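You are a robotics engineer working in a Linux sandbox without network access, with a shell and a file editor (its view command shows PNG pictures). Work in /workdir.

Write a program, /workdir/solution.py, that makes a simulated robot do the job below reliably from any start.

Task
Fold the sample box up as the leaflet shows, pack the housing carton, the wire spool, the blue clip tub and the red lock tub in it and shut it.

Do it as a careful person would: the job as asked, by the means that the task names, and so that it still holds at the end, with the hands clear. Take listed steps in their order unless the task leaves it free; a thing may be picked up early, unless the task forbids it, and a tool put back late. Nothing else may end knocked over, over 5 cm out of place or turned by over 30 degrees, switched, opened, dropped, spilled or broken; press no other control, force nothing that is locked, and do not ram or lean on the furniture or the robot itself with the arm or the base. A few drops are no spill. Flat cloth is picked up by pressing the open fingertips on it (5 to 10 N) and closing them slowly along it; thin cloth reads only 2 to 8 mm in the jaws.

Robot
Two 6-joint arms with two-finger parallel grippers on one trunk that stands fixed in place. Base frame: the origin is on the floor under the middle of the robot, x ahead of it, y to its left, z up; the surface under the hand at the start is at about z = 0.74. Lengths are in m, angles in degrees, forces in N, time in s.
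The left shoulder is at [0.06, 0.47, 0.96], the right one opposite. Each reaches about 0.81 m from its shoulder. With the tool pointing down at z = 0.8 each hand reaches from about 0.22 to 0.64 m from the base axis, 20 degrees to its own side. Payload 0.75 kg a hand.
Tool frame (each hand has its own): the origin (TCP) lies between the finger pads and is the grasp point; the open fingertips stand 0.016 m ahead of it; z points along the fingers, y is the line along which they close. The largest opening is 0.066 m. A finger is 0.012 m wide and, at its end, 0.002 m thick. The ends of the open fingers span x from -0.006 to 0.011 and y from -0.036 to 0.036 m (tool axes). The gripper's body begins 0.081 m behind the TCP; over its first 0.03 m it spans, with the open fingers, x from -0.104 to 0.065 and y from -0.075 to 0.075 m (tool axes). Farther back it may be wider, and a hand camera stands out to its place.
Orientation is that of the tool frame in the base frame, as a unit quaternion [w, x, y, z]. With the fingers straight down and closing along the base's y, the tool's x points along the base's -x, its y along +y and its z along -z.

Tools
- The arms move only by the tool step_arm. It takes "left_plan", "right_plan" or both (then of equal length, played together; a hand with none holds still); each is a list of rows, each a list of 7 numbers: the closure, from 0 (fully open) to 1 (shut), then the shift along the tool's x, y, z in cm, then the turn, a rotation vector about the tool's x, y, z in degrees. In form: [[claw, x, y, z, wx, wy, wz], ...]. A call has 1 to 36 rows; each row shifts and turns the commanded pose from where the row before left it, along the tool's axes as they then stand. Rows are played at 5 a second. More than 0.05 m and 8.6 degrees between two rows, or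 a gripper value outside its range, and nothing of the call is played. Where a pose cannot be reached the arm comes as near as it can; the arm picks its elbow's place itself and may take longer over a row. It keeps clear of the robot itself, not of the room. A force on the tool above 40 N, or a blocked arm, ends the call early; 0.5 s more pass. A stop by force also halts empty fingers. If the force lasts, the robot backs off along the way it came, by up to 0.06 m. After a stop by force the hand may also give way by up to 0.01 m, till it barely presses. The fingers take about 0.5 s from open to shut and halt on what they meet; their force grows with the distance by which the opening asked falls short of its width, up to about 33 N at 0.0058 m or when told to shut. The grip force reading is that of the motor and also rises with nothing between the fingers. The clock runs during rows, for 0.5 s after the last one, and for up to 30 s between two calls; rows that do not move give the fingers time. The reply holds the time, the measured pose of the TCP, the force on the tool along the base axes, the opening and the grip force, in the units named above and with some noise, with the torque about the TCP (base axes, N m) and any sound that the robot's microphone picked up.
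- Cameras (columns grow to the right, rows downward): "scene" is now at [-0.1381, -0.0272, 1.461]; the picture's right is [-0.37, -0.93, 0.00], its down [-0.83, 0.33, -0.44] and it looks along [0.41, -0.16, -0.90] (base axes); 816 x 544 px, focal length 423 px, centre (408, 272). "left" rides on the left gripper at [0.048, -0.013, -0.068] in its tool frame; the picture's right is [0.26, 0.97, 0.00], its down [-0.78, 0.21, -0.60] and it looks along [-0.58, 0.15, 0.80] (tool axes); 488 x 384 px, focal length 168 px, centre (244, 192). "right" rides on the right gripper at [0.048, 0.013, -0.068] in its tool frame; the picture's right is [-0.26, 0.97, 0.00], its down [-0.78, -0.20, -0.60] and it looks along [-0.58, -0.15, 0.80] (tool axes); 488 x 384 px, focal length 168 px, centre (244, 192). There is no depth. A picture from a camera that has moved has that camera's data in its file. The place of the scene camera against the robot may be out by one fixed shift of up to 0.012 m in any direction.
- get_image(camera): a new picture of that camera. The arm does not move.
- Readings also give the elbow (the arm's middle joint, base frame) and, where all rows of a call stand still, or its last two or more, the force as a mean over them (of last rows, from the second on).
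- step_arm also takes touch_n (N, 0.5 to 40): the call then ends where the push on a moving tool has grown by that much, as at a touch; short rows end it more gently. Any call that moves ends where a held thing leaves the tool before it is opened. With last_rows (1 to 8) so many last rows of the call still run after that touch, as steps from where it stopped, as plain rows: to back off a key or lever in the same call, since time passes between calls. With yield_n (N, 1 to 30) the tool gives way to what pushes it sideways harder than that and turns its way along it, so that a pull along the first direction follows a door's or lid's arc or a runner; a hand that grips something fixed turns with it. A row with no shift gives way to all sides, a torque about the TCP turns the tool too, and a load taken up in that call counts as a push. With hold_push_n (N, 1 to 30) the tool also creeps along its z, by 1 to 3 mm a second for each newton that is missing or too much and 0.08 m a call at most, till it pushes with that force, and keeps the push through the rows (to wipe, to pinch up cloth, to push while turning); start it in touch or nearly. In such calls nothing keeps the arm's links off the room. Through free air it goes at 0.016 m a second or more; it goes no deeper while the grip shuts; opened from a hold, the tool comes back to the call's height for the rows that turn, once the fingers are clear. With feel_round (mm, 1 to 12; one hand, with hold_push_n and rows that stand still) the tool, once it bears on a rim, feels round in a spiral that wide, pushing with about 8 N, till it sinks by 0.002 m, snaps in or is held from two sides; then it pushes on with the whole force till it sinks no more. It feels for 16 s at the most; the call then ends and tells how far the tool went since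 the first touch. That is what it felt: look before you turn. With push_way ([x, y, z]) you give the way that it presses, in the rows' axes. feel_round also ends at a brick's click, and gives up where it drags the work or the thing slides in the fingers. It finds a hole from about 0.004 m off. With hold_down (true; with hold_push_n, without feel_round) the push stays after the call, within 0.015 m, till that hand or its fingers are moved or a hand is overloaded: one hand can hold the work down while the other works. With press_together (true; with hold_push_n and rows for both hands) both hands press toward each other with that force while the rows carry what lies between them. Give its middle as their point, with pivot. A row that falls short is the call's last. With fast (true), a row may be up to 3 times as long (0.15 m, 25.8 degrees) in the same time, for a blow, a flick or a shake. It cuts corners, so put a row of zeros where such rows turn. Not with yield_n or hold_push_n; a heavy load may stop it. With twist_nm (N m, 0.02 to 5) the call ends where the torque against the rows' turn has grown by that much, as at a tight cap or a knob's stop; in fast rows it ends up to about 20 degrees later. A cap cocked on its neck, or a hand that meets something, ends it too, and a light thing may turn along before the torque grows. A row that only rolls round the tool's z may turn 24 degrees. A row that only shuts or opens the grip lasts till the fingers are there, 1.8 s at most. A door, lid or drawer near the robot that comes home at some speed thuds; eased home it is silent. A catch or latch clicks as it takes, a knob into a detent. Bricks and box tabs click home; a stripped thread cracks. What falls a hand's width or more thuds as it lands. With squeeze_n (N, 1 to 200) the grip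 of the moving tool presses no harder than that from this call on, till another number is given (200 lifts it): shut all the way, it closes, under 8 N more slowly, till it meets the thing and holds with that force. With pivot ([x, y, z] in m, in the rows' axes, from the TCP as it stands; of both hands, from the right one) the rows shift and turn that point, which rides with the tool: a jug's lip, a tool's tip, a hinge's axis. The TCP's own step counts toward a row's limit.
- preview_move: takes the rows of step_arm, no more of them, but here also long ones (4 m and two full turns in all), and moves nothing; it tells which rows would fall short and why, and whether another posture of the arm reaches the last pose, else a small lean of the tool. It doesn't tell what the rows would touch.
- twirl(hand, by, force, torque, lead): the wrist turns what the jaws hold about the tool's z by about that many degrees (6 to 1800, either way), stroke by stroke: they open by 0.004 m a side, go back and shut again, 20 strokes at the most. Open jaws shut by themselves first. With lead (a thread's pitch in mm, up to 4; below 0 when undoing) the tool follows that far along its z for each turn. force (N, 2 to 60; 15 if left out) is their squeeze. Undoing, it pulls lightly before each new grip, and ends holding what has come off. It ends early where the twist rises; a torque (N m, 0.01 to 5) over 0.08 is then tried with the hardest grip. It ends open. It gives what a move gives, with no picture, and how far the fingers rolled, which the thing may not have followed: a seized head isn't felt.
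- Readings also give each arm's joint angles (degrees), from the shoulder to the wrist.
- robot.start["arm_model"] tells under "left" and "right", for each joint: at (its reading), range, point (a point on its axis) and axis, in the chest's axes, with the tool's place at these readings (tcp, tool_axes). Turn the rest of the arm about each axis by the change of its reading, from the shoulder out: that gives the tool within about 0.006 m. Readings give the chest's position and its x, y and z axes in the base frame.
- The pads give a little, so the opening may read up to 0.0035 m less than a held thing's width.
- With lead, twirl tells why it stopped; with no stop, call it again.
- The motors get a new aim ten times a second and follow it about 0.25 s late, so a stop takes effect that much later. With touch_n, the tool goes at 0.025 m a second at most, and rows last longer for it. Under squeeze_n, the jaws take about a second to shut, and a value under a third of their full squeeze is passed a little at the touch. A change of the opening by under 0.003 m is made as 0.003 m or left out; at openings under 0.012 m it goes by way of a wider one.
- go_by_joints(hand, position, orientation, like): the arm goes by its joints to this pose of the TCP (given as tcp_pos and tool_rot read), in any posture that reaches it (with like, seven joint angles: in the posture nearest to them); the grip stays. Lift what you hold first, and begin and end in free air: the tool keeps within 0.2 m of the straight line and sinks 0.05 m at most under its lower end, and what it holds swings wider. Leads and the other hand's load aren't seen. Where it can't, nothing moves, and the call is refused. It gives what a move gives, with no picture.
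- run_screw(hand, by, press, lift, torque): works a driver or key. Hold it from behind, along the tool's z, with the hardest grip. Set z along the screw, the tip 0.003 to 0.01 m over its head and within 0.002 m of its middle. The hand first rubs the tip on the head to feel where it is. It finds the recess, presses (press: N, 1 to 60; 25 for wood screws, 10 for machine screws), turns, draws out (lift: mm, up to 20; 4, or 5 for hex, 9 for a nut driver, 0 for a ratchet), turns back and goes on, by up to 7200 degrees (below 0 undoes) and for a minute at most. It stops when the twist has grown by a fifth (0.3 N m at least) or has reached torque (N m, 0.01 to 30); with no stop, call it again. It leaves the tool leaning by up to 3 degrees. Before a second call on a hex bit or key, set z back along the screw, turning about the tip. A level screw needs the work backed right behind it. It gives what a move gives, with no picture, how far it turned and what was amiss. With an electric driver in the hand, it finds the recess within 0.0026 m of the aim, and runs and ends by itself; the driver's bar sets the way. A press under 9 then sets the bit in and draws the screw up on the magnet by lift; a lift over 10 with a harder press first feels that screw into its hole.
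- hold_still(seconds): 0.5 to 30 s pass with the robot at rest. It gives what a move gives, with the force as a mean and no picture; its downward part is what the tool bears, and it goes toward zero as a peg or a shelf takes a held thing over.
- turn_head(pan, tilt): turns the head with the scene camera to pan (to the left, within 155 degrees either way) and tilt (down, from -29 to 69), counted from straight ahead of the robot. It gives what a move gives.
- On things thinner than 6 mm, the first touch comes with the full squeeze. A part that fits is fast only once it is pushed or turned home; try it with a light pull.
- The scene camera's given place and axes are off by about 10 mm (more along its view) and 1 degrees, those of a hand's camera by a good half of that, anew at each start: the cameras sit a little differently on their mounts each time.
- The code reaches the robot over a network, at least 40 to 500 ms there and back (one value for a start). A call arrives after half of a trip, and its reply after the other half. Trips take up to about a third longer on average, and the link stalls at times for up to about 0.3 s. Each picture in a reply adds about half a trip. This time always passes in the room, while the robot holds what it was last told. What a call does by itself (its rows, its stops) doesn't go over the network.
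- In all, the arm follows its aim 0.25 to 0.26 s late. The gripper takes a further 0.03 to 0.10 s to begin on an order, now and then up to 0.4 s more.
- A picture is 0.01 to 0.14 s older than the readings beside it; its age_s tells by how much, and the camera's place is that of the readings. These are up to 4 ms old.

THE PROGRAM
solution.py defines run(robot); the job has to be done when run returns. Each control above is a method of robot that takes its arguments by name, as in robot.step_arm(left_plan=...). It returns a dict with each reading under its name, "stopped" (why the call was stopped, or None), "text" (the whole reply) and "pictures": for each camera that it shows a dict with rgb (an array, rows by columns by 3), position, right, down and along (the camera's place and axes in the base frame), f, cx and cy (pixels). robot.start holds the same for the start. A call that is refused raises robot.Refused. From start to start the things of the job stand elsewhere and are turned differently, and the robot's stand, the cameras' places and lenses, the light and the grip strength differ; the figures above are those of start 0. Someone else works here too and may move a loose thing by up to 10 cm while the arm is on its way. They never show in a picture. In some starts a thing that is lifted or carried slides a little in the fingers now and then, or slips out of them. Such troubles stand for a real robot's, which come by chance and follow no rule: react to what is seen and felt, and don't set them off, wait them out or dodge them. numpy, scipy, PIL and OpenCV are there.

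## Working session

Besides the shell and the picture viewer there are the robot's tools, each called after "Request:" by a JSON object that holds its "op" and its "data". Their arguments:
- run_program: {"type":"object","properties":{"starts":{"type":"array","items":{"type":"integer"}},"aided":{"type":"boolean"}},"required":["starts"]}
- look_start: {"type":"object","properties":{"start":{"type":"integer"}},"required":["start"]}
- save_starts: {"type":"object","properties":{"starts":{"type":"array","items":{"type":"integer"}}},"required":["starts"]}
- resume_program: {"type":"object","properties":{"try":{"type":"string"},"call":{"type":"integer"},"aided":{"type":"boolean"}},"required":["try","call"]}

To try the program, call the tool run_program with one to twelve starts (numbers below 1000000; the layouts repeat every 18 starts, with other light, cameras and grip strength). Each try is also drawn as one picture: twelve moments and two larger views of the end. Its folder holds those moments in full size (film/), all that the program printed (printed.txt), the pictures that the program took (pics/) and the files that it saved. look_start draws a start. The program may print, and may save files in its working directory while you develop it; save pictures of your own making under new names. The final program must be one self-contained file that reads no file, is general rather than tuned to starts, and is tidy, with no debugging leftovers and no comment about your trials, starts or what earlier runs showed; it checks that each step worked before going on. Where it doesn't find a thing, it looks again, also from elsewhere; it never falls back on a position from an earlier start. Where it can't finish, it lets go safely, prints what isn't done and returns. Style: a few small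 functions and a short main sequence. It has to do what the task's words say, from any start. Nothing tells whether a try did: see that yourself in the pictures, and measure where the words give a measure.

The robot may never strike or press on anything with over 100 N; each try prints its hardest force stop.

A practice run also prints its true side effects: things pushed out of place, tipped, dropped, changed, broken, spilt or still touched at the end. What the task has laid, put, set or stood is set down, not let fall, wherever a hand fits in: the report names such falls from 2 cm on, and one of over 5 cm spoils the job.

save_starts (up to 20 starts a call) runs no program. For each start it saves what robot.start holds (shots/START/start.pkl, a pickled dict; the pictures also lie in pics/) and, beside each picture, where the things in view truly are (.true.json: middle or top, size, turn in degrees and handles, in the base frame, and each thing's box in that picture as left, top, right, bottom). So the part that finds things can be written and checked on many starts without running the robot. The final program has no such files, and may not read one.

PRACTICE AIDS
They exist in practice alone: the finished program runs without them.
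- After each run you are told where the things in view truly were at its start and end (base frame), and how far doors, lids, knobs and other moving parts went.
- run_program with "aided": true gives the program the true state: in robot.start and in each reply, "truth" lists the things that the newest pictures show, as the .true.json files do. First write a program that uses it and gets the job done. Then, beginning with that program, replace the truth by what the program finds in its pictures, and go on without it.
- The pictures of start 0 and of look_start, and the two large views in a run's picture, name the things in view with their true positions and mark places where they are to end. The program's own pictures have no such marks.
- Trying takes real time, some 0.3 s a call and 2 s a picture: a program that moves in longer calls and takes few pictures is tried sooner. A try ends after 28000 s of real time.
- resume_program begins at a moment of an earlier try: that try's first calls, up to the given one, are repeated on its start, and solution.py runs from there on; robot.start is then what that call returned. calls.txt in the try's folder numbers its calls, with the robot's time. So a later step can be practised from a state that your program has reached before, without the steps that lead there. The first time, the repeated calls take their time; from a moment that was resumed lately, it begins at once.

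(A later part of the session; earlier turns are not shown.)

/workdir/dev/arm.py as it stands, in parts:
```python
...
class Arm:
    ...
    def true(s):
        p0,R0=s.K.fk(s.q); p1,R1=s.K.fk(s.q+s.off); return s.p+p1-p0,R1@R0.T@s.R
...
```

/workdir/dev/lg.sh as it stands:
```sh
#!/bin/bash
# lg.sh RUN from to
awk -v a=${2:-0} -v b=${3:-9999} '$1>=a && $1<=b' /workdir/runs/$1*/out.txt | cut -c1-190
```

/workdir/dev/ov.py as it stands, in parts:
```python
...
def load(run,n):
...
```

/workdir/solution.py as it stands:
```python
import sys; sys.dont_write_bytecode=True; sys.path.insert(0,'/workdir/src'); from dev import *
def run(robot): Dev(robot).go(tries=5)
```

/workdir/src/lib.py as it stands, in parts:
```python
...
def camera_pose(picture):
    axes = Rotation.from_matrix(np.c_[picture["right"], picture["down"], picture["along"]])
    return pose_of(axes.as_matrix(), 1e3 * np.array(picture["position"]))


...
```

```bash
cd /workdir; bash dev/lg.sh 066_start0 40 110; ls runs/066_start0
```

```text
40 move_par l 211,326,24 e -2,5,-6 g41/33 F15 rlt@=478,148,21 tilt1
41 move_par l 212,325,4 e -1,4,-1 g41/33 F15 rlt@=479,148,0 tilt1
42 move_par l 214,323,85 e 0,2,-1 g66/0 F7 rlt@=479,147,0
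42 pick l hc 280,46 -> 545,110
44 pick l 2,269,71 e -0,0,0 g66/0 F6 
45 part hc s0.93 -5.5,0.5 y-1
46 pick l 1,269,5 e -1,-0,-0 g66/0 F7 
47 pick l 1,270,4 e -1,1,-1 g36/32 F6 hc@=284,46,0 tilt1
47 lean 0,12
48 move_par l 271,276,24 e -3,4,-7 g36/33 F16 hc@=546,114,18 tilt1
49 move_par l 275,273,6 e 1,2,1 g36/33 F14 hc@=550,112,0
50 move_par l 274,273,85 e -0,2,-0 g66/0 F6 hc@=550,111,0
50 pick l ws 484,64 -> 530,35
52 pick l 205,240,71 e 0,-0,0 g66/0 F7 
53 part ws s0.80 -4.5,1.0 
54 pick l 208,239,4 e 1,1,-2 g66/0 F4 
55 pick l 209,239,3 e 1,1,-2 g42/33 F8 ws@=493,63,0
55 lean 0,22
56 move_par l 241,205,23 e -2,3,-8 g42/33 F26 ws@=532,37,19 tilt1
57 move_par l 243,203,4 e 1,1,-1 g42/33 F23 ws@=535,36,0
58 move_par l 242,202,86 e -0,1,0 g66/0 F9 
59 pick r bct 518,-123 -> 350,15
61 pick r 194,50,68 e -1,-1,-2 g66/0 F7 
62 part bct s0.88 -6.0,2.5 
63 pick r 195,48,5 e -1,-1,-1 g66/0 F7 
64 pick r 194,47,2 e -2,-1,-4 g40/33 F24 bct@=524,-127,0
64 lean 0,0
65 move_par r 61,223,29 e -2,-0,-2 g40/32 F7 bct@=355,16,26
66 move_par r 61,223,4 e -2,0,-1 g40/33 F7 bct@=355,16,1
67 move_par r 61,223,86 e -2,0,1 g66/0 F9 bct@=355,16,0
68 pick l bct 350,15 -> 615,140
70 pick l 64,222,71 e 1,-0,1 g66/0 F7 
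71 part bct s0.91 -5.0,0.5 
72 pick l 63,225,5 e 0,1,-1 g66/0 F4 
73 pick l 64,225,3 e 1,0,-2 g41/32 F2 bct@=356,15,0
73 lean 0,22
74 move_par l 342,277,41 e -7,-8,10 g41/33 F22 bct@=616,130,37 tilt3
74 TROUBLE the blue clip tub did not get there move_part<clear_way<attempt
74 LET GO
76 let_go l 62,227,3 e -1,3,-2 g41/33 F12 bct@=354,17,0 tilt1
77 release l 54,246,60 e -1,1,-1 g61/0 F17 bct@=354,17,0
78 let_go l 54,246,131 e -1,0,0 g61/0 F9 
80 fit scene s0.96 -3.5,2.9,0.7 0.1,-0.2,0.6
82 fit r s0.94 -2.8,3.9,-0.2 0.2,-0.0,0.5
84 fit scene s0.96 -3.5,2.9,0.6 0.1,-0.2,0.6
84 pick l bct 347,18 -> 615,140
86 pick l 61,227,70 e 1,1,-1 g66/0 F4 
87 part bct s0.94 -5.5,1.0 
88 pick l 63,227,4 e 1,1,-1 g66/0 F5 
89 pick l 63,226,5 e 1,-0,-1 g42/33 F5 
89 lean 0,22
90 move_par l 343,275,40 e -6,-10,10 g42/32 F19 bct@=616,129,34
90 TROUBLE the blue clip tub did not get there move_part<clear_way<attempt
90 LET GO
92 let_go l 61,226,6 e -1,1,0 g42/33 F5 bct@=352,18,1 tilt1
93 release l 53,248,61 e -1,1,-1 g60/0 F12 bct@=353,17,0
94 let_go l 53,246,132 e -1,-1,1 g60/0 F8 
96 fit scene s0.96 -3.5,2.9,0.7 0.1,-0.2,0.6
98 fit r s0.93 -2.7,4.1,-0.1 0.1,0.0,0.5
100 fit scene s0.96 -3.5,3.0,0.9 0.1,-0.2,0.6
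100 pick l bct 346,18 -> 615,140
102 pick l 60,226,71 e 1,-1,0 g66/0 F7 
103 part bct s0.90 -4.5,1.0 
104 pick l 62,228,3 e 0,2,-2 g66/0 F9 
105 pick l 63,227,3 e 1,1,-2 g41/33 F10 bct@=355,17,0 tilt1
105 lean 0,22
106 move_par l 344,276,40 e -5,-9,10 g41/33 F20 bct@=619,128,36 tilt1
106 TROUBLE the blue clip tub did not get there move_part<clear_way<attempt
106 LET GO
108 let_go l 61,229,3 e -1,3,-2 g41/32 F14 bct@=352,18,0 tilt1
109 release l 53,248,62 e -2,1,1 g61/0 F16 bct@=351,16,0
110 let_go l 52,246,132 e -2,-1,1 g61/0 F8 
calls.txt
d
film
film.png
lib_copy.txt
out.txt
pics
printed.txt
solution.py
state.pkl
```

View /workdir/runs/066_start0/film.png

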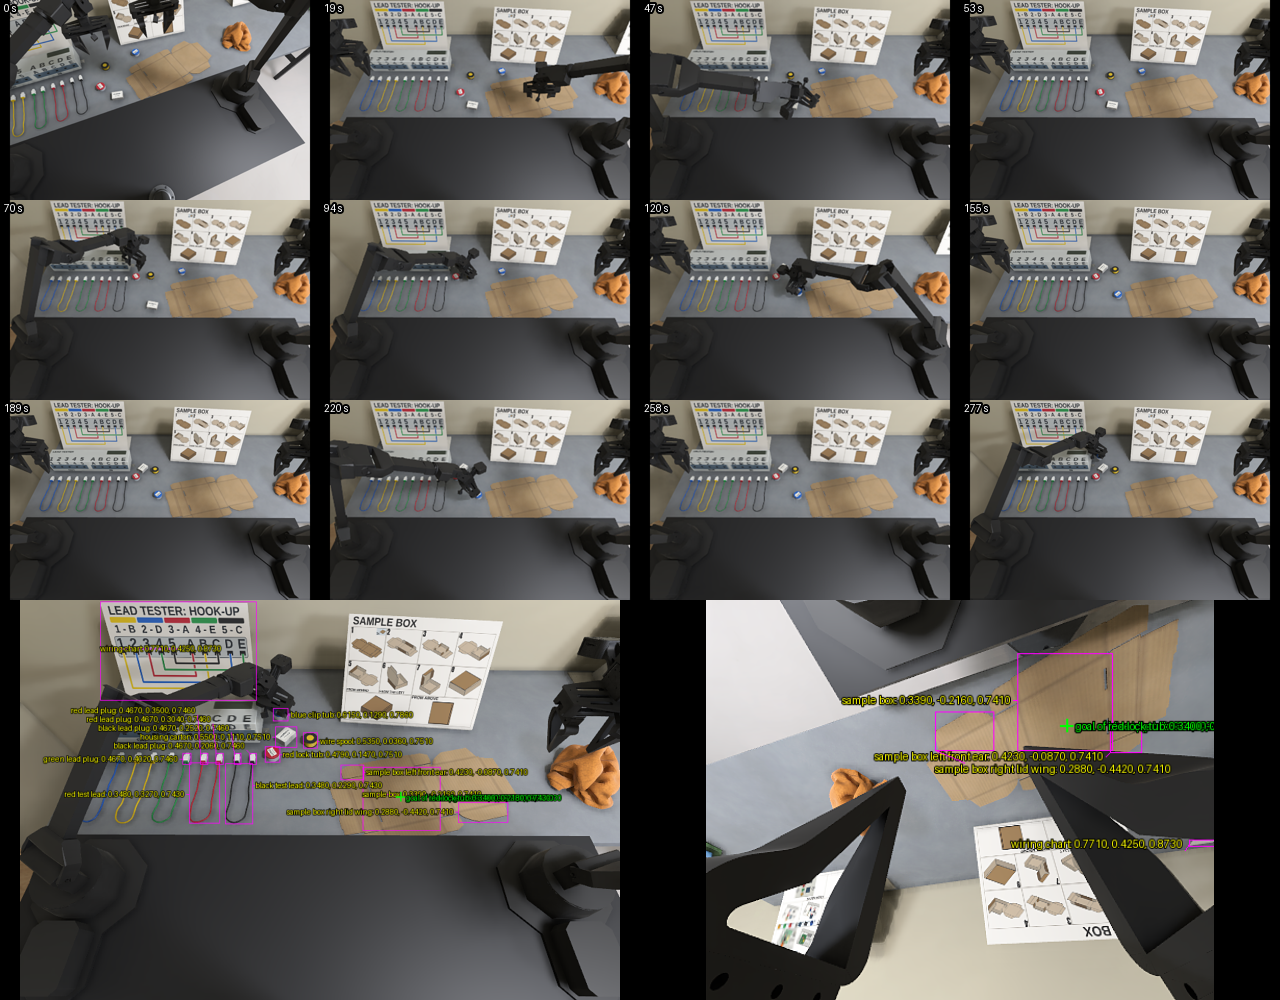

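```bash
cd /workdir; cat runs/066_start0/printed.txt | head -40; ls runs/066_start0/film runs/066_start0/pics | head -80; cat shots/0/*scene*.true.json 2>/dev/null | head -c 3000 || ls shots/0
```

```text
74 fold up the far side : the blue clip tub did not get there
90 fold up the far side : the blue clip tub did not get there
106 fold up the far side : the blue clip tub did not get there
122 fold up the far side : the blue clip tub did not get there
138 fold up the far side : the blue clip tub did not get there
failed 2 enough
runs/066_start0/film:
00_0s.png
01_19s.png
02_47s.png
03_53s.png
04_70s.png
05_94s.png
06_120s.png
07_155s.png
08_189s.png
09_220s.png
10_258s.png
11_277s.png

runs/066_start0/pics:
000_left.json
000_left.png
000_right.json
000_right.png
000_scene.json
000_scene.png
005_scene.json
005_scene.png
007_right.json
007_right.png
010_right.json
010_right.png
012_right.json
012_right.png
015_right.json
015_right.png
017_right.json
017_right.png
020_right.json
020_right.png
023_left.json
023_left.png
026_left.json
026_left.png
028_left.json
028_left.png
031_left.json
031_left.png
033_left.json
033_left.png
036_left.json
036_left.png
038_scene.json
038_scene.png
039_scene.json
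039_scene.png
040_scene.json
040_scene.png
041_scene.json
041_scene.png
044_left.json
044_left.png
055_left.json
055_left.png
066_left.json
066_left.png
078_right.json
078_right.png
090_left.json
090_left.png
101_scene.json
101_scene.png
103_right.json
103_right.png
105_scene.json
105_scene.png
108_left.json
108_left.png
119_scene.json
119_scene.png
121_right.json
121_right.png
123_scene.json
123_scene.png
126_left.json
```

View /workdir/runs/066_start0/film/11_277s.png

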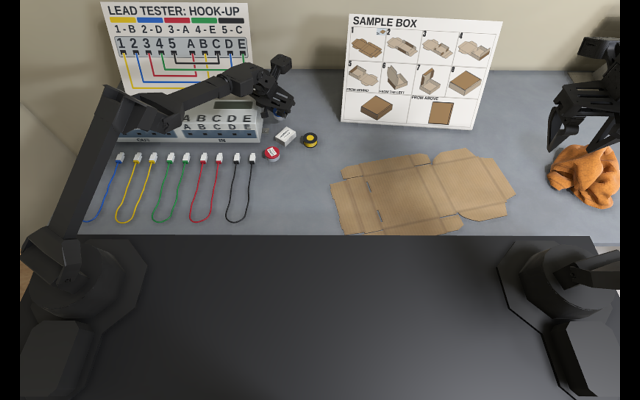

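```bash
cd /workdir; ls shots shots/0 shots/0/*; cat dev/dry2.py; cat dev/dryall.sh; cat dev/maps.py
```

```text
shots/0/start.pkl

shots:
0
1
10
11
12
13
14
15
16
17
2
3
4
5
6
7
8
9

shots/0:
pics
start.pkl

shots/0/pics:
000_left.json
000_left.png
000_left.true.json
000_right.json
000_right.png
000_right.true.json
000_scene.json
000_scene.png
000_scene.true.json
# dry run of the whole job on the planner's own beliefs: dry2.py START...
import sys,os,pickle,json,time
from fake import *
import dev
from dev import *
class Dry(Dev):
    def calibrate(s,v):
        if not s.stays:
            s.box=Box(s.truth.pose); s.stays=[1]; d=s.robot.r.start['pictures']['scene']; P=Picture(d,camera_pose(d),s.gains['scene'])
            f=s.search(P,60,8,1.2); P.pose=s.box.pose@inv(f.model.pose)@P.pose; s.P=P
            s.parts={k:shift(*np.array(s.things[k]['centre'][:2])*1e3,TABLE)@turn(Z,s.things[k]['yaw']) for k in PARTS}; s.first=dict(s.parts); s.aided=False; s.learn=lambda r:None
        for arm in s.arms[::-1]:
            ok=0
            for x,y,*view in v:
                try: s.jump(arm,viewpoint(arm,apply(s.box.pose,(x,y,0)),*view)); ok+=1
                except Trouble: pass
            if ok<len(v): s.notes.append(f'{arm.name[0]}views{ok}')
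            s.park(arm)
    def save(s): pass
    def flush(s): pass
    def overview(s): s.park(); return s.P
    def take_stock(s): s.park()
    def glance(s,arm,slid=0,**g):
        if sys._getframe(2).f_code.co_name in('flip','lift_front'): s.box=s.box.bent(**{k:v[0] for k,v in g.items()})
        return True
    def spot(s,*a): return 0
    def holds(s,*a): pass
    def pick(s,arm,name,goal,leans):
        s.robot.r.width=2e-3*PARTS[name][0][1]-.002; r=Job.pick(s,arm,name,goal,leans); s.moves.append((r[0][:3,3],goal[:3,3])); s.notes.append(f"{arm.name[0]}{short(name)}{np.degrees(np.arccos(-r[1][2,2])):.0f}"+('t' if abs(r[1][0,2])>.01 else '')); return r
    def flip(s,arm,name,*a):
        s.robot.r.width=.045; Job.flip(s,arm,name,*a)
lib.need=lambda c,m,f=lib.need: f(c or 'came down' in m or 'get there' in m,m)
os.makedirs('/tmp/f',exist_ok=True); os.chdir('/tmp/f')
for n in map(int,sys.argv[1:]):
    t=time.time(); F=Fake(n); D=Dry(F); D.notes=[]; D.moves=[]; D.go(tries=1); print(n,round(F.t),'s',*D.notes,'|',*[f'{k[0]}@{k[1]}:{k[2]}={v}' for k,v in F.near.items()],f'cpu {time.time()-t:.0f}',flush=True)
    im=(255*(np.clip(D.P.top_view(D.P.rgb,PLAN)[0],0,255)/255)**.8).astype('u1')[...,::-1].copy(); im[D.table]=im[D.table]*.8+[0,40,0]
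    D.box=Box(D.truth.pose); r=D.room(D.stations); im[r]=im[r]*.8+[0,0,50]
    im=cv2.resize(im[::-1,::-1],None,fx=2,fy=2); px=lambda p:(int((550-p[1])*.4),int((750-p[0])*.4))
    for a,b in [m for m in D.moves if m[1][2]<741]: cv2.line(im,px(a),px(b),(255,255,0),1); cv2.circle(im,px(b),9,(255,255,0),2)
    cv2.putText(im,str(n),(4,20),0,.7,(0,255,255),2); cv2.imwrite(f'/tmp/f/{n:02d}.png',im)
cd /workdir/dev; timeout 550 python3 dry2.py 0 1 2 3 4 5 6 7 8 > /tmp/a.txt 2>&1 & timeout 550 python3 dry2.py 9 10 11 12 13 14 15 16 17 > /tmp/b.txt 2>&1; wait; cat /tmp/a.txt /tmp/b.txt | grep -v '^done' | sed 's/flip:plat=[0-9]* take_wall:plat=[0-9]*//; s/roll:hands=[0-9]* lift_front:hands=[0-9]* stroke:hands=[0-9]* unpin:hands=[0-9]*//'; python3 plans.py
import sys,pickle,json,numpy as np,cv2
sys.path.insert(0,'/workdir/src'); sys.dont_write_bytecode=True
from lib import *
ims=[]
for n in range(18):
    S=pickle.load(open(f'/workdir/shots/{n}/start.pkl','rb')); d=S['pictures']['scene']; P=Picture(d,camera_pose(d),colour_gains(d))
    im,v=P.top_view(P.rgb,TABLE,3); im=(255*(np.clip(im*v[...,None],0,255)/255)**.8).astype('u1')[::-1,::-1,::-1].copy()
    px=lambda x,y:(int((AREA[3]-y)/3),int((AREA[1]-x)/3))
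    T=json.load(open(f'/workdir/shots/{n}/pics/000_scene.true.json')); T=T if isinstance(T,list) else T['things']
    for t in T:
        if not t['name'].startswith('sample') and 'centre' in t: cv2.circle(im,px(t['centre'][0]*1e3,t['centre'][1]*1e3),8,(255,0,255),1)
    B=Box(lying(350,-30,0))
    for f,(*_,o) in zip(B.frames(),PANELS.values()):
        cv2.polylines(im,[np.array([px(*p[:2]) for p in apply(f,[(u,v,0) for u,v in o])])],True,(0,255,0),1)
    cv2.putText(im,str(n),(4,20),0,.7,(0,255,255),2); ims.append(im[:215])
ims+= [ims[0]*0]*2
cv2.imwrite('/workdir/v/a.png',np.vstack([np.hstack(ims[i:i+4]) for i in range(0,20,4)]))
```

```bash
cd /workdir; python3 - <<'E'
import json
for n in range(18):
    T=json.load(open(f'shots/{n}/pics/000_scene.true.json')); T=T if isinstance(T,list) else T['things']
    if n==0: print(T[0]); print([t for t in T if 'chart' in t['name']])
    s=[]
    for t in T:
        if t['name'].startswith('sample') or 'centre' not in t: continue
        if any(k in t['name'] for k in('housing carton','wire spool','clip tub','lock tub','plug')): continue
        s.append(f"{t['name']}({t['centre'][0]*1e3:.0f},{t['centre'][1]*1e3:.0f},{t['centre'][2]*1e3-740:.0f})")
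    print(n,' '.join(s)[:330])
E
sed -n 70,80p runs/066_start0/calls.txt | cut -c1-200
```

```text
{'name': 'sample box', 'centre': [0.339, -0.216, 0.741], 'size': [0.173, 0.163, 0.003], 'yaw': -167.0, 'tilt': 0, 'foot_top_z': [0.74, 0.743], 'box': [356, 155, 468, 250]}
[]
0 black test lead(348,229,3)
1 black test lead(348,329,3)
2 black test lead(448,229,3)
3 black test lead(348,329,3) red test lead(348,427,3)
4 
5 black test lead(348,329,3)
6 black test lead(398,379,3)
7 black test lead(348,329,3)
8 
9 black test lead(298,279,3)
10 leaflet(605,-282,133)
11 black test lead(298,279,3)
12 
13 black test lead(348,279,3) red test lead(348,377,3)
14 black test lead(348,279,3)
15 black test lead(398,429,3)
16 black test lead(398,229,3)
17 
70 130.8 s step_arm
71 130.9 s get_image
72 133.2 s step_arm
73 135.5 s step_arm
74 140.5 s step_arm
75 148.4 s step_arm
76 149.2 s step_arm
77 151.9 s step_arm
78 153.3 s step_arm
79 155.2 s go_by_joints
80 155.3 s get_image
```

```bash
cd /workdir; python3 - <<'E'
import cv2,numpy as np
ims=[cv2.imread(f'shots/{n}/pics/000_scene.png')[:330] for n in range(18)]
ims=[cv2.resize(i,None,fx=.62,fy=.62,interpolation=cv2.INTER_AREA) for i in ims]
for n,i in enumerate(ims): cv2.putText(i,str(n),(4,195),0,.7,(0,255,255),2)
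cv2.imwrite('v/a.png',np.vstack([np.hstack(ims[i:i+3]) for i in range(0,18,3)]))
E
cat dev/fake.py; cat dev/plans.py
```

```text
import sys,pickle,json,numpy as np,runpy,os
sys.path.insert(0,'/workdir/dev'); sys.path.insert(0,'/workdir/src'); sys.dont_write_bytecode=True
from kin import *
import lib
HB=[((-104,-75,-150),(65,75,-81)),((-8,-20,-81),(16,20,16)),((-40,-40,-240),(40,40,-150))]
def grid(a,b): return np.stack(np.meshgrid(*[np.linspace(u,v,9) for u,v in zip(a,b)]),-1).reshape(-1,3)
HP=np.r_[grid(*HB[0]),grid(*HB[1]),grid(*HB[2])]; NB=729
def box_d(p,a,b):
    e=np.maximum(a-p,p-b); return (np.linalg.norm(np.maximum(e,0),axis=1)+np.minimum(e.max(1),0)).min()
class Fake:
    """kinematics only; pictures are flat renderings of the program's own idea of the box"""
    class Refused(Exception): pass
    def __init__(s,n):
        s.start=pickle.load(open(f'/workdir/shots/{n}/start.pkl','rb')); d=json.load(open(f'/workdir/shots/{n}/pics/000_scene.true.json')); s.start['truth']=d if isinstance(d,list) else d['things']
        s.r=dict(s.start)|{'text':'','stopped':None}; s.K={h:Kin(s.start['arm_model'][h]) for h in ('left','right')}; s.t=0; s.near={}; s.Q={h:[] for h in s.K}
        s.mount={h:lib.inv(s.tool(h))@lib.camera_pose(s.start['pictures'][h]) for h in s.K}
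    def tool(s,h): return lib.pose_of(qmat(s.r[h+'_tool_rot']),1e3*np.array(s.r[h+'_tcp_pos']))
    def put(s,h,p,R,like=None):
        q,e=s.K[h].ik(p,R,np.radians(like or s.r[h+'_joint angles'])[J6]); s.Q[h].append(np.degrees(q))
        s.r.update({h+'_tcp_pos':list(p),h+'_tool_rot':quat(R),h+'_joint angles':list(np.degrees(np.insert(q,2,0)))})
    def check(s):
        f=sys._getframe(1)
        while f.f_code.co_name in('move','move_both','jump','f','step_arm','go_by_joints'): f=f.f_back
        T={h:s.tool(h) for h in s.K}; d={}
        for a,b in(('left','right'),('right','left')):
            p=lib.apply(T[a],HP); q=lib.apply(lib.inv(T[b]),p)
            d['hands']=min(d.get('hands',1e9),*[box_d(q,*B) for B in HB]); d['plat']=min(d.get('plat',1e9),box_d(p,(-500,-900,0),(175,900,845))); d['table']=min(d.get('table',1e9),p[:NB,2].min()-740)
        if os.environ.get('V') and d['plat']<-30: print(d,[(T[h][:3,3].round(),T[h][:3,2].round(2)) for h in T])
        for k,v in d.items():
            if v<(25 if k=="hands" else 20): key=(f.f_code.co_name,f.f_back.f_lineno,k); s.near[key]=min(s.near.get(key,1e9),round(v))
    def go_by_joints(s,hand,position,orientation,like=None): s.put(hand,np.array(position),qmat(orientation),like); s.t+=2; s.check(); return dict(s.r)
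    def step_arm(s,left_plan=None,right_plan=None,**k):
        for i in range(len(left_plan or right_plan)):
            s.check()
            for h,row in [(h,pl[i]) for h,pl in (('left',left_plan),('right',right_plan)) if pl]:
                assert np.linalg.norm(row[1:4])<=5 and np.linalg.norm(row[4:])<=8.6 and 0<=row[0]<=1,row
                R=qmat(s.r[h+'_tool_rot']); s.put(h,s.r[h+'_tcp_pos']+R@row[1:4]/100,R@rv(np.radians(row[4:]))); s.r[h+'_opening']=.066*(1-row[0]) if row[0]<1 else getattr(s,'width',.045)
        s.t+=len(left_plan or right_plan)*.2+.8; return dict(s.r)
    def get_image(s,camera):
        d=dict(s.start['pictures'][camera])
        if camera!='scene':
            C=s.tool(camera)@s.mount[camera]; d.update(position=C[:3,3]/1e3,right=C[:3,0],down=C[:3,1],along=C[:3,2])
            b=[x for x in s.r['truth'] if x['name']=='sample box'][0]; B=lib.Box(lib.lying(b['centre'][0]*1e3,b['centre'][1]*1e3,b['yaw']+180))
            v,u=np.mgrid[:384,:488]; ray=np.c_[(u.ravel()+.5-d['cx'])/d['f'],(v.ravel()+.5-d['cy'])/d['f'],np.ones(u.size)]
            m=B.covers(C[:3,3],lib.apply(C,ray*900)).any(0).reshape(384,488); d['rgb']=np.where(m[...,None],[140,113,82],[105,105,105]).astype('u1')
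        return dict(pictures={camera:d},truth=s.r['truth'])
    def turn_head(s,**k): return dict(s.r)
    def hold_still(s,**k): return dict(s.r)
if __name__=='__main__':
    os.makedirs('/tmp/f',exist_ok=True); os.chdir('/tmp/f'); F=Fake(int(sys.argv[1]) if len(sys.argv)>1 else 17); runpy.run_path('/workdir/solution.py')['run'](F)
    print('ok',round(F.t),'s',F.near)
    for h,Q in F.Q.items():
        if Q: print(h,np.min(Q,0).round(),np.max(Q,0).round())
import cv2,numpy as np
ims=[cv2.imread(f'/tmp/f/{n:02d}.png') for n in range(18)]; ims+=[ims[0]*0]*2
cv2.imwrite('/workdir/v/a.png',np.vstack([np.hstack(ims[i:i+4]) for i in range(0,20,4)]))
```

View /workdir/v/a.png

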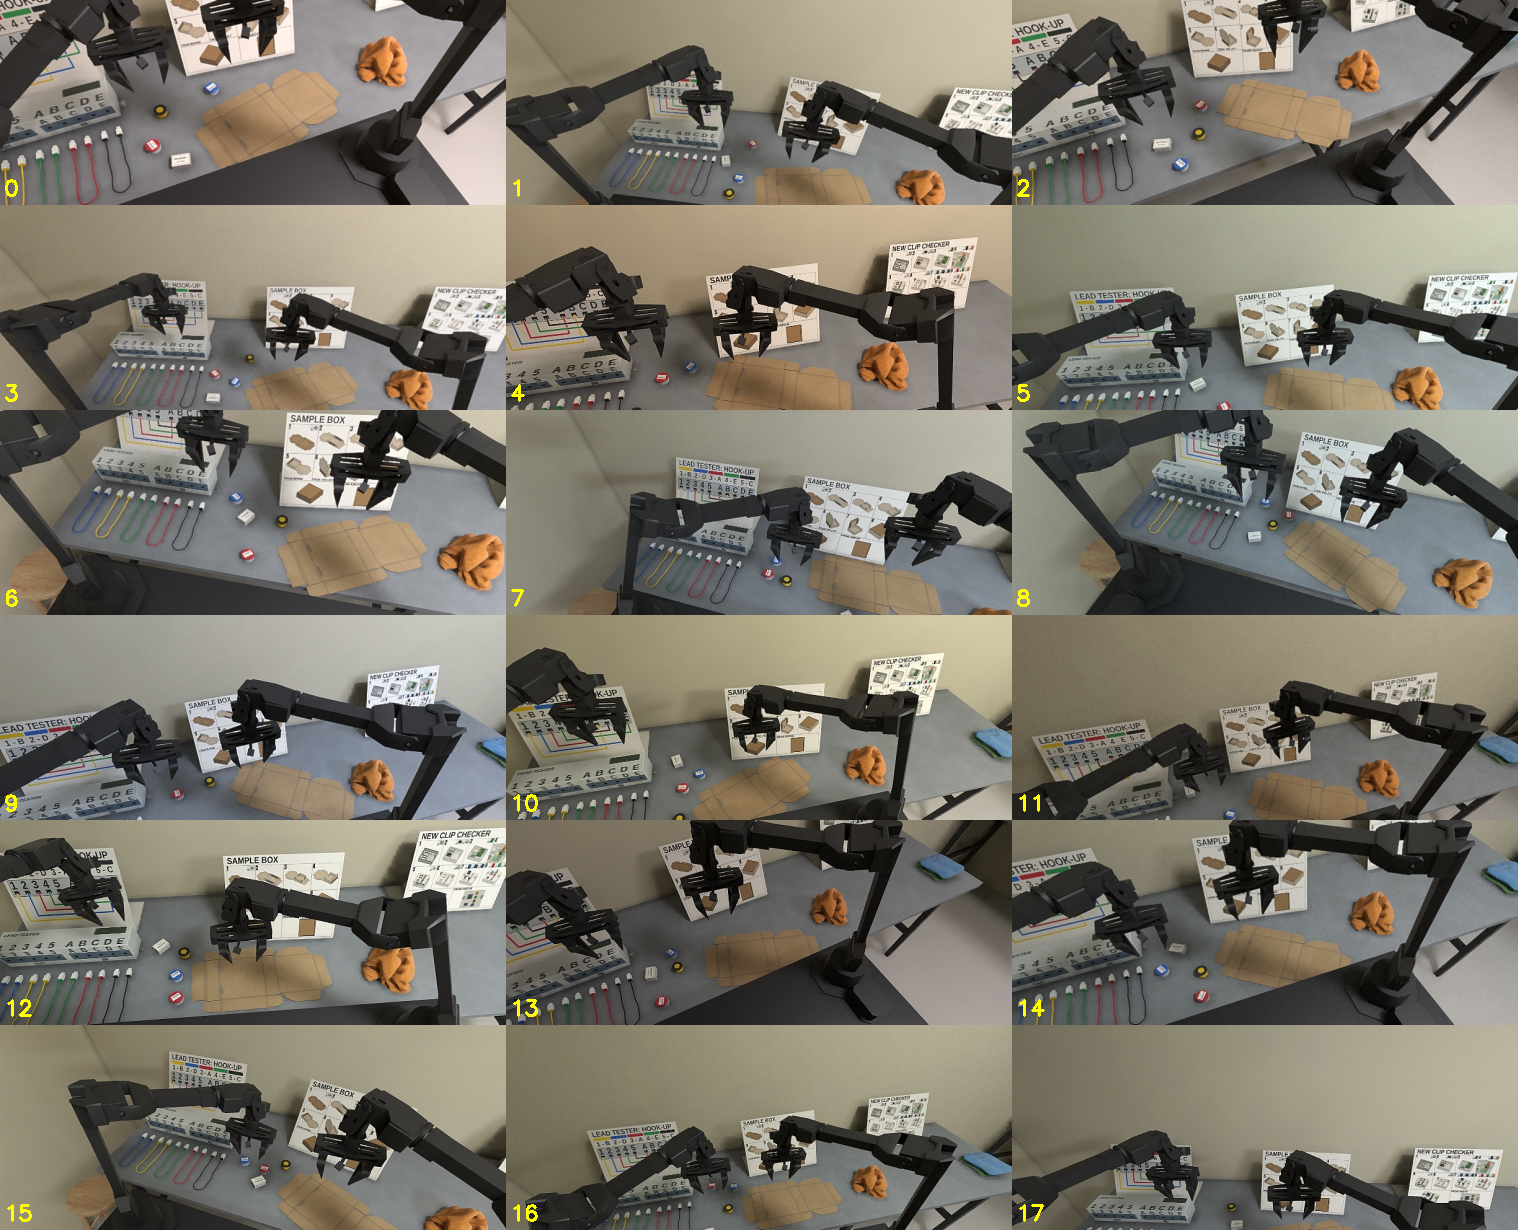

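```bash
cd /workdir; python3 - <<'E'
import cv2
i=cv2.imread('runs/066_start0/pics/041_scene.png'); print(i.shape)
cv2.imwrite('v/a.png',cv2.resize(i[40:320,80:480],None,fx=3,fy=3,interpolation=cv2.INTER_CUBIC))
E
cat runs/066_start0/pics/041_scene.json
```

```text
(544, 816, 3)
{"position": [-0.1236, -0.0, 1.4691], "right": [-0.0003, -1.0, 0.0], "down": [-0.8471, 0.0002, -0.5314], "along": [0.5314, -0.0001, -0.8471], "f": 423.2, "cx": 408.0, "cy": 272.0, "age_s": 0.066}
```

View /workdir/v/a.png

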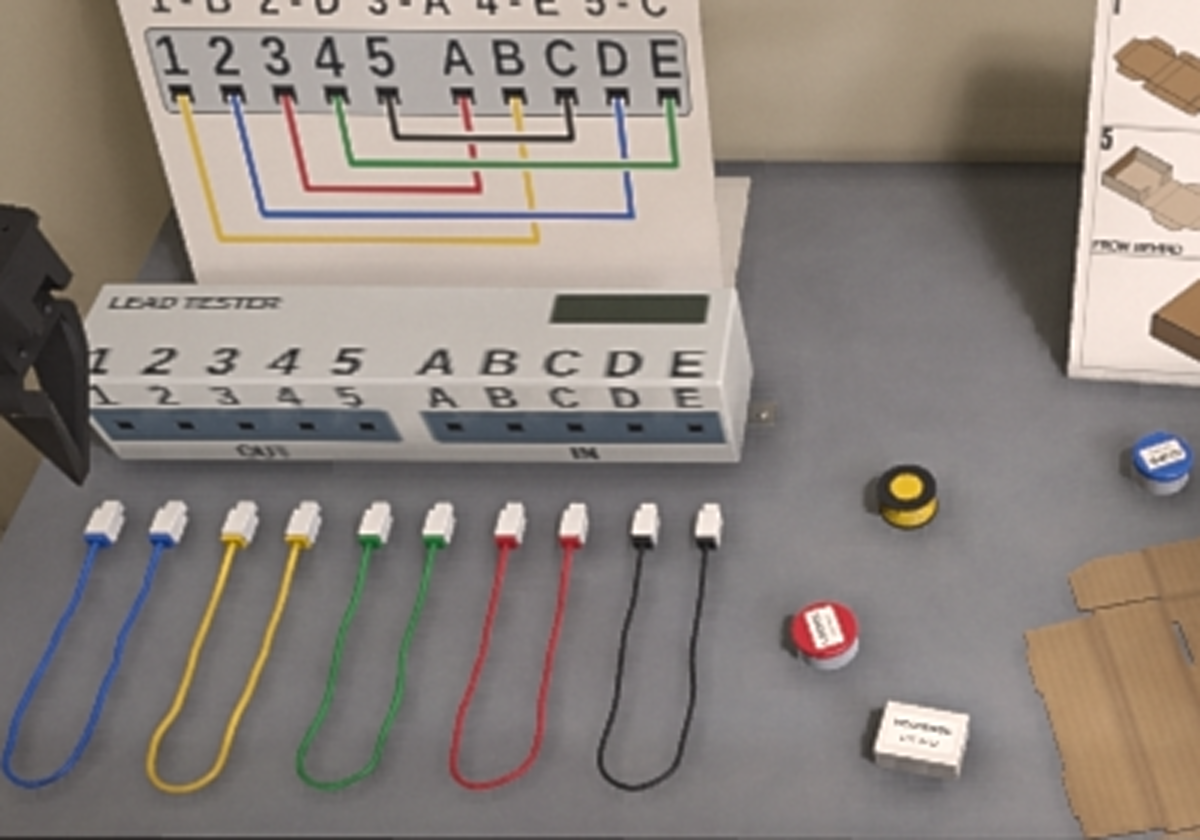

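```bash
cd /workdir; python3 - <<'E'
import json,numpy as np,sys
sys.path.insert(0,'src'); sys.dont_write_bytecode=True
from lib import *
d=json.load(open('runs/066_start0/pics/041_scene.json')); C=camera_pose(d)
def ray(u,v): return C[:3,:3]@np.array([(u/3+80-408)/423.2,(v/3+40-272)/423.2,1])
def at(u,v,z): r=ray(u,v); return C[:3,3]+r*(z-C[2,3])/r[2]
b=at(740,460,740); print(b, 'plug',at(708,525,746),'left',at(118,458,740))
for z in (790,800,810,820,830): print(z,at(728,383,z),at(735,289,z))
print('chart foot',at(722,287,740),at(750,180,740))
print('leaflet foot',at(1068,375,740))
import glob
for n in range(18):
    L={}
    for f in glob.glob(f'shots/{n}/pics/*.true.json')+glob.glob(f'look*/{n}/*.true.json'):
        T=json.load(open(f)); T=T if isinstance(T,list) else T['things']
        for t in T:
            if 'centre' in t: L[t['name']]=np.round(np.array(t['centre'])*1e3).astype(int)[:2].tolist()
    print(n,*[f"{''.join(w[0] for w in k.split())}{v}" for k,v in L.items() if any(w in k for w in('carton','spool','tub','black test','leaflet','chart'))])
E
```

```text
[547.62081979 187.07989581 740.        ] plug [478.31267675 202.54286918 746.        ] left [549.80376749 665.15571288 740.        ]
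790 [578.45224898 191.04320804 790.        ] [682.20312405 196.60048633 790.        ]
800 [568.11426858 188.23002576 800.        ] [670.33737344 193.70547107 800.        ]
810 [557.77628818 185.41684349 810.        ] [658.47162283 190.81045581 810.        ]
820 [547.43830778 182.60366122 820.        ] [646.60587221 187.91544055 820.        ]
830 [537.10032738 179.79047895 830.        ] [634.7401216  185.02042529 830.        ]
chart foot [744.04582515 222.38169278 740.        ] [888.08404979 212.66261312 740.        ]
leaflet foot [639.0688199 -67.8710799 740.       ]
0 hc[286, 46] ws[492, 62] bct[525, -127] rlt[368, 114] btl[348, 229]
1 hc[460, 242] ws[278, 184] bct[364, 157] rlt[591, 126] btl[348, 329]
2 hc[476, 84] ws[470, -47] bct[369, 44] rlt[601, -91] btl[448, 229]
3 hc[304, 216] ws[548, 74] bct[396, 130] rlt[436, 231] btl[348, 329]
4 hc[322, 191] ws[370, 294] bct[543, 116] rlt[508, 218]
5 hc[499, 229] ws[310, 235] bct[288, 85] rlt[376, 114] btl[348, 329]
6 hc[492, 177] ws[499, 44] bct[578, 235] rlt[326, 135] btl[398, 379]
7 hc[325, -167] ws[434, 85] bct[531, 151] rlt[447, 165] btl[348, 329]
8 hc[415, 233] ws[502, 177] bct[628, 251] rlt[579, 124]
9 hc[302, 57] ws[538, -26] bct[299, 180] rlt[502, 110] btl[298, 279]
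10 hc[568, 179] ws[273, 174] bct[471, 86] rlt[412, 159] l[605, -282]
11 hc[543, 160] ws[308, 141] bct[362, 2] rlt[276, -46] btl[298, 279]
12 hc[530, 300] ws[487, 207] bct[384, 230] rlt[291, 220]
13 hc[438, 169] ws[418, 62] bct[501, 67] rlt[292, 160] btl[348, 279]
14 hc[513, 103] ws[378, 39] bct[432, 174] rlt[276, 58] btl[348, 279]
15 hc[427, 200] ws[561, 115] bct[521, 298] rlt[502, 197] btl[398, 429]
16 hc[324, 112] ws[447, 15] bct[585, -27] rlt[618, 85] btl[398, 229]
17 hc[526, 156] ws[642, 203] bct[338, 178] rlt[302, 339]
```

```bash
cd /workdir; for r in 055 058 060; do echo == $r; grep -E 'raise_ba|fbe=|nbe=' runs/${r}_*/out.txt | cut -c1-170 | tail -22; done; echo; bash dev/lg.sh 066_start11 160 214 | grep -E 'roll|releas'
```

```text
== 055
168 roll r -65,-49,26 e 1,4,1 g2/33 F3 nbe=146 front=-3 inner=2 @=334,-29,-0(4, 0)
169 roll r -49,-85,25 e 3,-1,-1 g2/33 F17 nbe=84 front=-1 @=334,-29,-0(2, 0)
177 roll r 69,-54,24 e -3,3,-1 g2/33 F11 fbe=145 @=332,-28,-1(2, 0)
178 roll r 54,-87,23 e -4,1,-3 g2/33 F18 fbe=84 @=332,-28,-1
240 release r 6,-66,54 e -2,-2,-3 g60/0 F13 fbe=79 @=333,-28,-3
== 058
182 jump l fs=78 ns=80 ffe=84 fbe=84 nfe=83 nbe=84 @=332,-28,-1 hc@=526,156,0 ws@=642,203,0 bct@=335,262,0 rlt@=302,339,0
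== 060
211 seat_tab l 1,79,27 e 0,1,-2 g22/0 F8 fs=88 ns=88 ffe=90 fbe=84 nfe=90 nbe=84 front=90 top=72 inner=107 @=334,-28,-2 hc@=526,156,0 ws@=642,203,0 bct@=335,262,0 rlt@=30
229 raise_ba l 2,70,17 e -1,1,-1 g8/27 F4 back=-2 @=336,-2,-3(48, 34)
231 raise_ba r -4,-267,189 e -2,1,-2 g2/33 F3 lid=-3 @=336,-1,-2(46, 34)
232 raise_ba l 3,74,16 e 0,4,-4 g8/27 F21 lid=14 @=337,-16,-2
232 raise_ba r -3,-219,171 e -0,0,-1 g2/33 F12 
233 raise_ba r 0,-55,214 e -0,1,2 g2/33 F18 back=88 @=337,-17,-2
234 raise_ba r -3,-232,162 e 0,1,2 g2/33 F5 fbe=86 lid=3
235 release r -3,-271,207 e 0,1,1 g60/0 F8 nbe=86 back=36 lid=1

173 roll l 75,45,24 e -1,0,-1 g2/21 F19 ffe=145
174 roll l 62,76,23 e -0,1,-2 g2/20 F23 ffe=84
175 release l 65,76,82 e -1,1,-3 g60/0 F8 fs=80
182 roll l -63,43,26 e 1,-4,1 g2/21 F3 ns=83 nfe=146 back=-3 lid=4 @=329,-26,1(4, 0)
183 roll l -45,78,24 e 3,0,-2 g2/22 F20 ns=85 nfe=83 back=-1 lid=1 @=328,-26,1
184 release l -51,78,85 e -1,-0,-0 g60/0 F7 ns=79
199 roll r -65,-55,24 e 0,-0,-1 g2/21 F4 nbe=146 @=328,-26,1(2, 1)
200 roll r -51,-87,24 e 1,-2,-2 g2/21 F15 nbe=84 @=328,-26,1
201 release r -57,-85,86 e -2,0,0 g60/0 F9 ns=79
208 roll r 73,-60,24 e -1,-2,-0 g2/21 F15 fbe=145 @=327,-26,1
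209 roll r 60,-89,25 e 0,-1,-1 g2/21 F18 fbe=84
210 release r 63,-89,86 e 0,-1,1 g60/0 F8 fs=80
```

```bash
cd /workdir; ls runs/066_start11/pics | grep png | tr '\n' ' '; cat dev/raw.py; sed -n 290,325p runs/066_start11/calls.txt | tr '\n' ';'
```

```text
000_left.png 000_right.png 000_scene.png 005_scene.png 008_right.png 010_right.png 013_right.png 015_right.png 018_right.png 020_right.png 024_left.png 027_left.png 029_left.png 032_left.png 035_left.png 037_left.png 040_scene.png 041_scene.png 042_scene.png 043_scene.png 047_left.png 058_left.png 069_left.png 081_right.png 090_right.png 100_right.png 110_right.png 118_right.png 128_right.png 131_scene.png 134_right.png 143_right.png 151_right.png 157_right.png 165_right.png 174_right.png 176_scene.png 177_scene.png 179_right.png 181_right.png 183_right.png 185_right.png 189_left.png 191_left.png 193_left.png 195_left.png 198_scene.png 199_scene.png 202_right.png 206_left.png 213_left.png 216_left.png 223_left.png 227_scene.png 230_left.png 234_right.png 241_right.png 244_right.png 251_right.png 255_scene.png 259_right.png 266_right.png 271_right.png 292_scene.png 294_left.png 296_scene.png 298_left.png 302_scene.png 304_left.png 307_left.png 319_right.png 322_right.png 330_scene.png 332_right.png 334_scene.png 336_left.png 339_left.png 343_right.png 346_right.png 359_right.png 362_right.png 371_scene.png 373_right.png 375_scene.png 378_right.png 383_scene.png 385_left.png 388_left.png 395_right.png 398_right.png 406_scene.png 408_right.png 410_scene.png 413_right.png 418_scene.png 420_left.png 423_left.png 430_right.png 433_right.png # raw.py RUN:call ... : hand pictures with the true box drawn thinly
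from ov import *
ims=[]
for a in sys.argv[1:]:
    run,n=a.split(':')
    for k,pic,D,j in load(run,[int(x) for x in n.split(',')]):
        im=cv2.resize((255*(j['rgb'][...,::-1]/255.)**.75).astype('u1'),None,fx=1.5,fy=1.5,interpolation=cv2.INTER_CUBIC); cv2.putText(im,f'{run}:{k}',(4,16),0,.55,(0,255,255),2); ims.append(im)
ims+=[0*ims[0]]*(len(ims)%2 if len(ims)>1 else 0)
cv2.imwrite('/workdir/v/a.png',np.vstack([np.hstack(ims[i:i+2]) for i in range(0,len(ims),2)]))
290 697.8 s go_by_joints;291 698.1 s get_image;292 701.8 s go_by_joints;293 702.1 s get_image;294 703.8 s go_by_joints;295 704.8 s step_arm;296 705.1 s get_image;297 709.2 s step_arm;298 710.5 s step_arm;299 712.3 s go_by_joints;300 712.6 s get_image;301 715.1 s go_by_joints;302 716.1 s step_arm;303 716.4 s get_image;304 720.3 s step_arm;305 728.4 s step_arm;306 736.4 s step_arm;307 737.5 s step_arm;308 741.1 s step_arm;309 743.0 s step_arm;310 746.4 s step_arm;311 747.5 s step_arm;312 749.1 s step_arm;313 750.4 s step_arm;314 753.0 s go_by_joints;315 753.4 s get_image;316 756.1 s go_by_joints;317 757.7 s step_arm;318 758.0 s get_image;319 761.3 s step_arm;320 764.4 s step_arm;321 766.0 s step_arm;322 768.8 s step_arm;323 770.5 s step_arm;324 772.8 s go_by_joints;325 775.4 s go_by_joints;
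```

```bash
cd /workdir; python3 - <<'E'
import cv2,numpy as np
ims=[cv2.imread(f'runs/066_start11/pics/{k}.png') for k in ('304_left','319_right','322_right','332_right')]
cv2.imwrite('v/a.png',np.vstack([np.hstack([cv2.resize((255*(i/255.)**.75).astype('u1'),None,fx=1.5,fy=1.5,interpolation=cv2.INTER_CUBIC) for i in ims[k:k+2]]) for k in (0,2)]))
E
```

```text
(no output)
```

View /workdir/v/a.png

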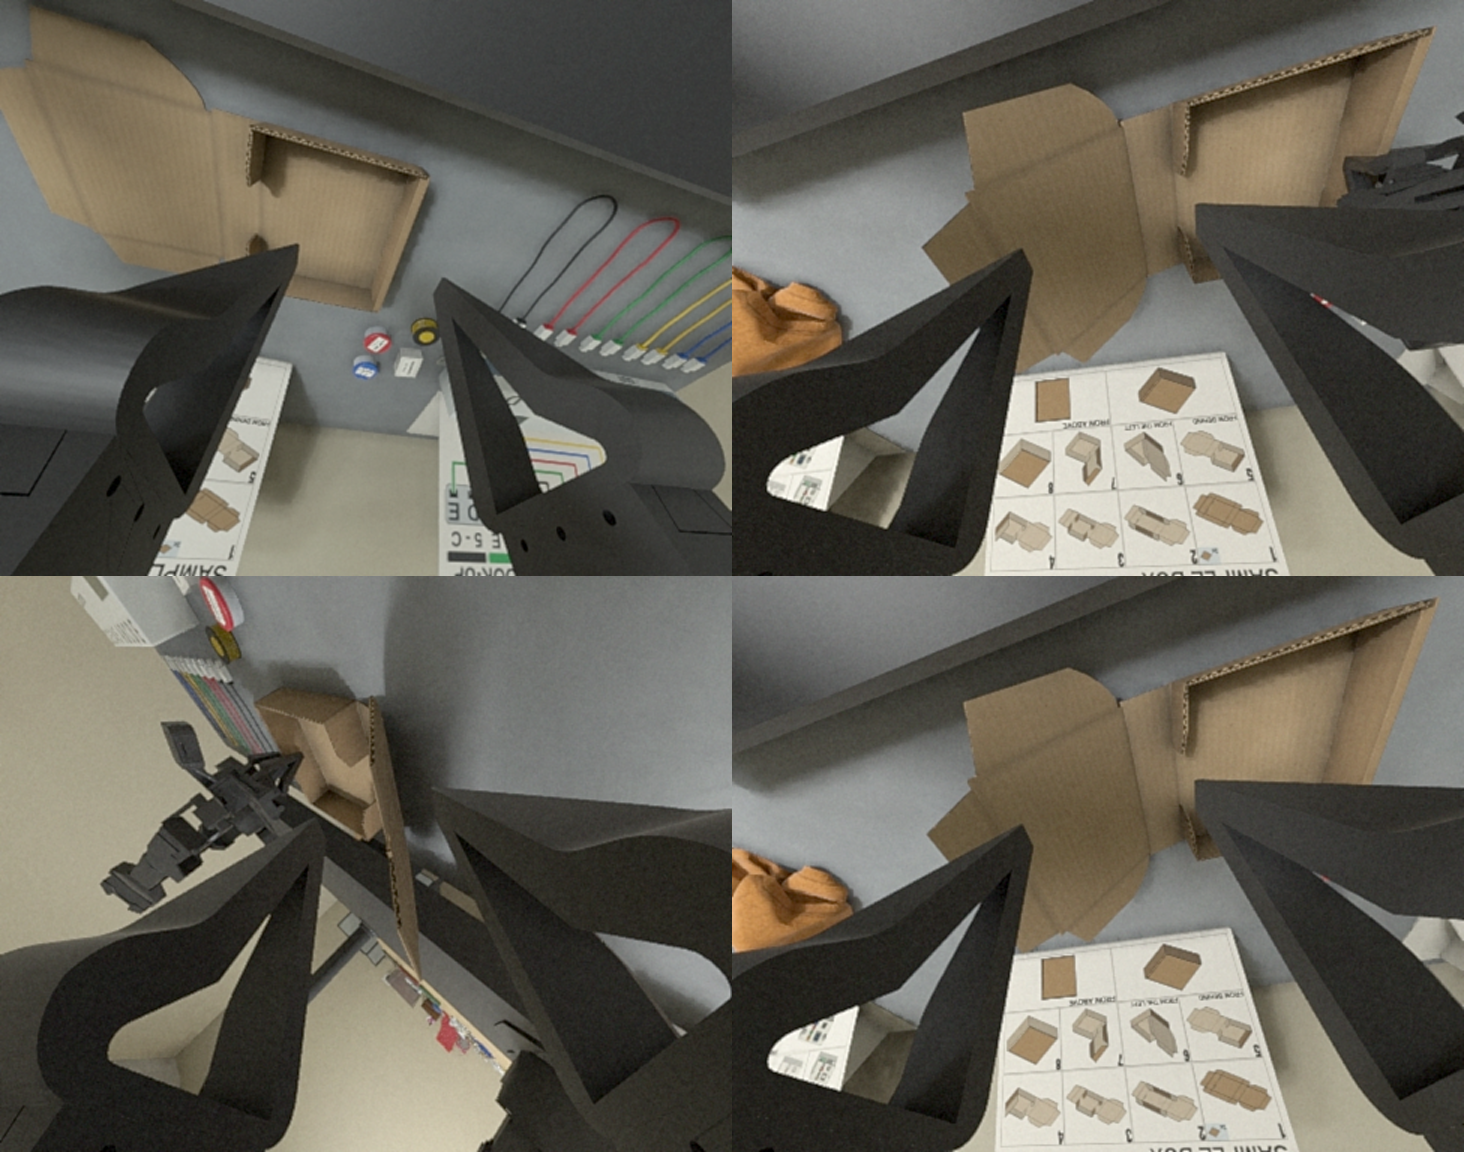

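```bash
cd /workdir; python3 - <<'E'
import glob,json,re,collections
have=collections.defaultdict(list)
for f in sorted(glob.glob('runs/*/pics/*_scene.json')):
    d=json.load(open(f))
    if abs(d['along'][1])<.02 and abs(d['along'][0]-.53)<.03:
        r=f.split('/')[1]; n=int(r.split('start')[1])%18
        if not any(x.startswith(r[:3]) for x in have[n]): have[n].append(r[:3]+':'+f.split('/')[-1][:3])
for n in range(18): print(n,have[n][:8])
E
cat dev/t_b.py | head -30; ls runs | head -30 | tr '\n' ' '
```

```text
0 ['062:005', '066:005']
1 ['021:004']
2 ['044:005', '062:005']
3 ['021:005']
4 ['049:005', '062:005']
5 []
6 []
7 []
8 []
9 []
10 []
11 ['049:005', '062:005', '066:005']
12 []
13 []
14 []
15 ['021:005']
16 []
17 ['021:005', '029:209', '030:212', '033:214', '037:226', '039:274', '040:275', '043:304']
from ov import *
ims=[];out={}
for n in range(18):
    S=pickle.load(open(f'/workdir/shots/{n}/start.pkl','rb')); d=S['pictures']['scene']; P=Picture(d,camera_pose(d),colour_gains(d))
    T=json.load(open(f'/workdir/shots/{n}/pics/000_scene.true.json')); T={t['name']:t for t in (T if isinstance(T,list) else T['things'])}
    b=T['sample box']; tr=lying(b['centre'][0]*1e3,b['centre'][1]*1e3,b['yaw']+180)
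    B=find_box(P,Box(tr),60,8); f=P.fit(B,np.r_[np.repeat([15,1.2],3),[.2]*14],P.pose[:3,3],P.card_edge)
    P.pose=tr@inv(f.model.pose)@P.pose
    parts={k:find_part(P,k,BENCH,(240,480)) for k in PARTS}
    print(n,[None if p is None else fm(p[:2,3]-np.array(T[k]['centre'][:2])*1e3) for k,p in parts.items()],round((rotvec(parts['housing carton'])[2]-T['housing carton']['yaw']+90)%180-90),end=' ')
    cov=clearance(shadow(Box(tr),PLAN,P.pose[:3,3]))<12
    own=cov.copy()
    for p in parts.values(): own|=distance(PLAN,p[:3,3])<52
    bare=bare_table(P,own); out[n]=(bare,own,tr,parts)
    seen=bare&~own; e=PLAN[:,0,0][bare.argmax(0)]; sel=np.abs(PLAN[0,:,1]+75)<300; print('edge',np.percentile(e[sel],[25,50,75]))
    im=(255*(np.clip(P.top_view(P.rgb,PLAN)[0],0,255)/255)**.8).astype('u1')[...,::-1].copy(); im[bare]=im[bare]*.7+[0,70,0]
    im=cv2.resize(im[::-1,::-1],None,fx=2,fy=2); cv2.putText(im,str(n),(4,20),0,.7,(0,255,255),2); ims.append(im)
ims+=[ims[0]*0]*2; pickle.dump(out,open('bare.pkl','wb'))
cv2.imwrite('/workdir/v/a.png',np.vstack([np.hstack(ims[i:i+4]) for i in range(0,20,4)]))
002_start12 003_start12 004_start12 004_start17 005_start12 006_start12 007_start12 008_start17 009_start17 010_start17 011_start17 012_start17 013_start17 014_start17 015_start17 016_start17 017_start17 018_start17 019_start17 020_start17 021_start1 021_start15 021_start17 021_start3 022_start17 023_start17 024_start17 025_start17 026_start17 027_start17 
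```

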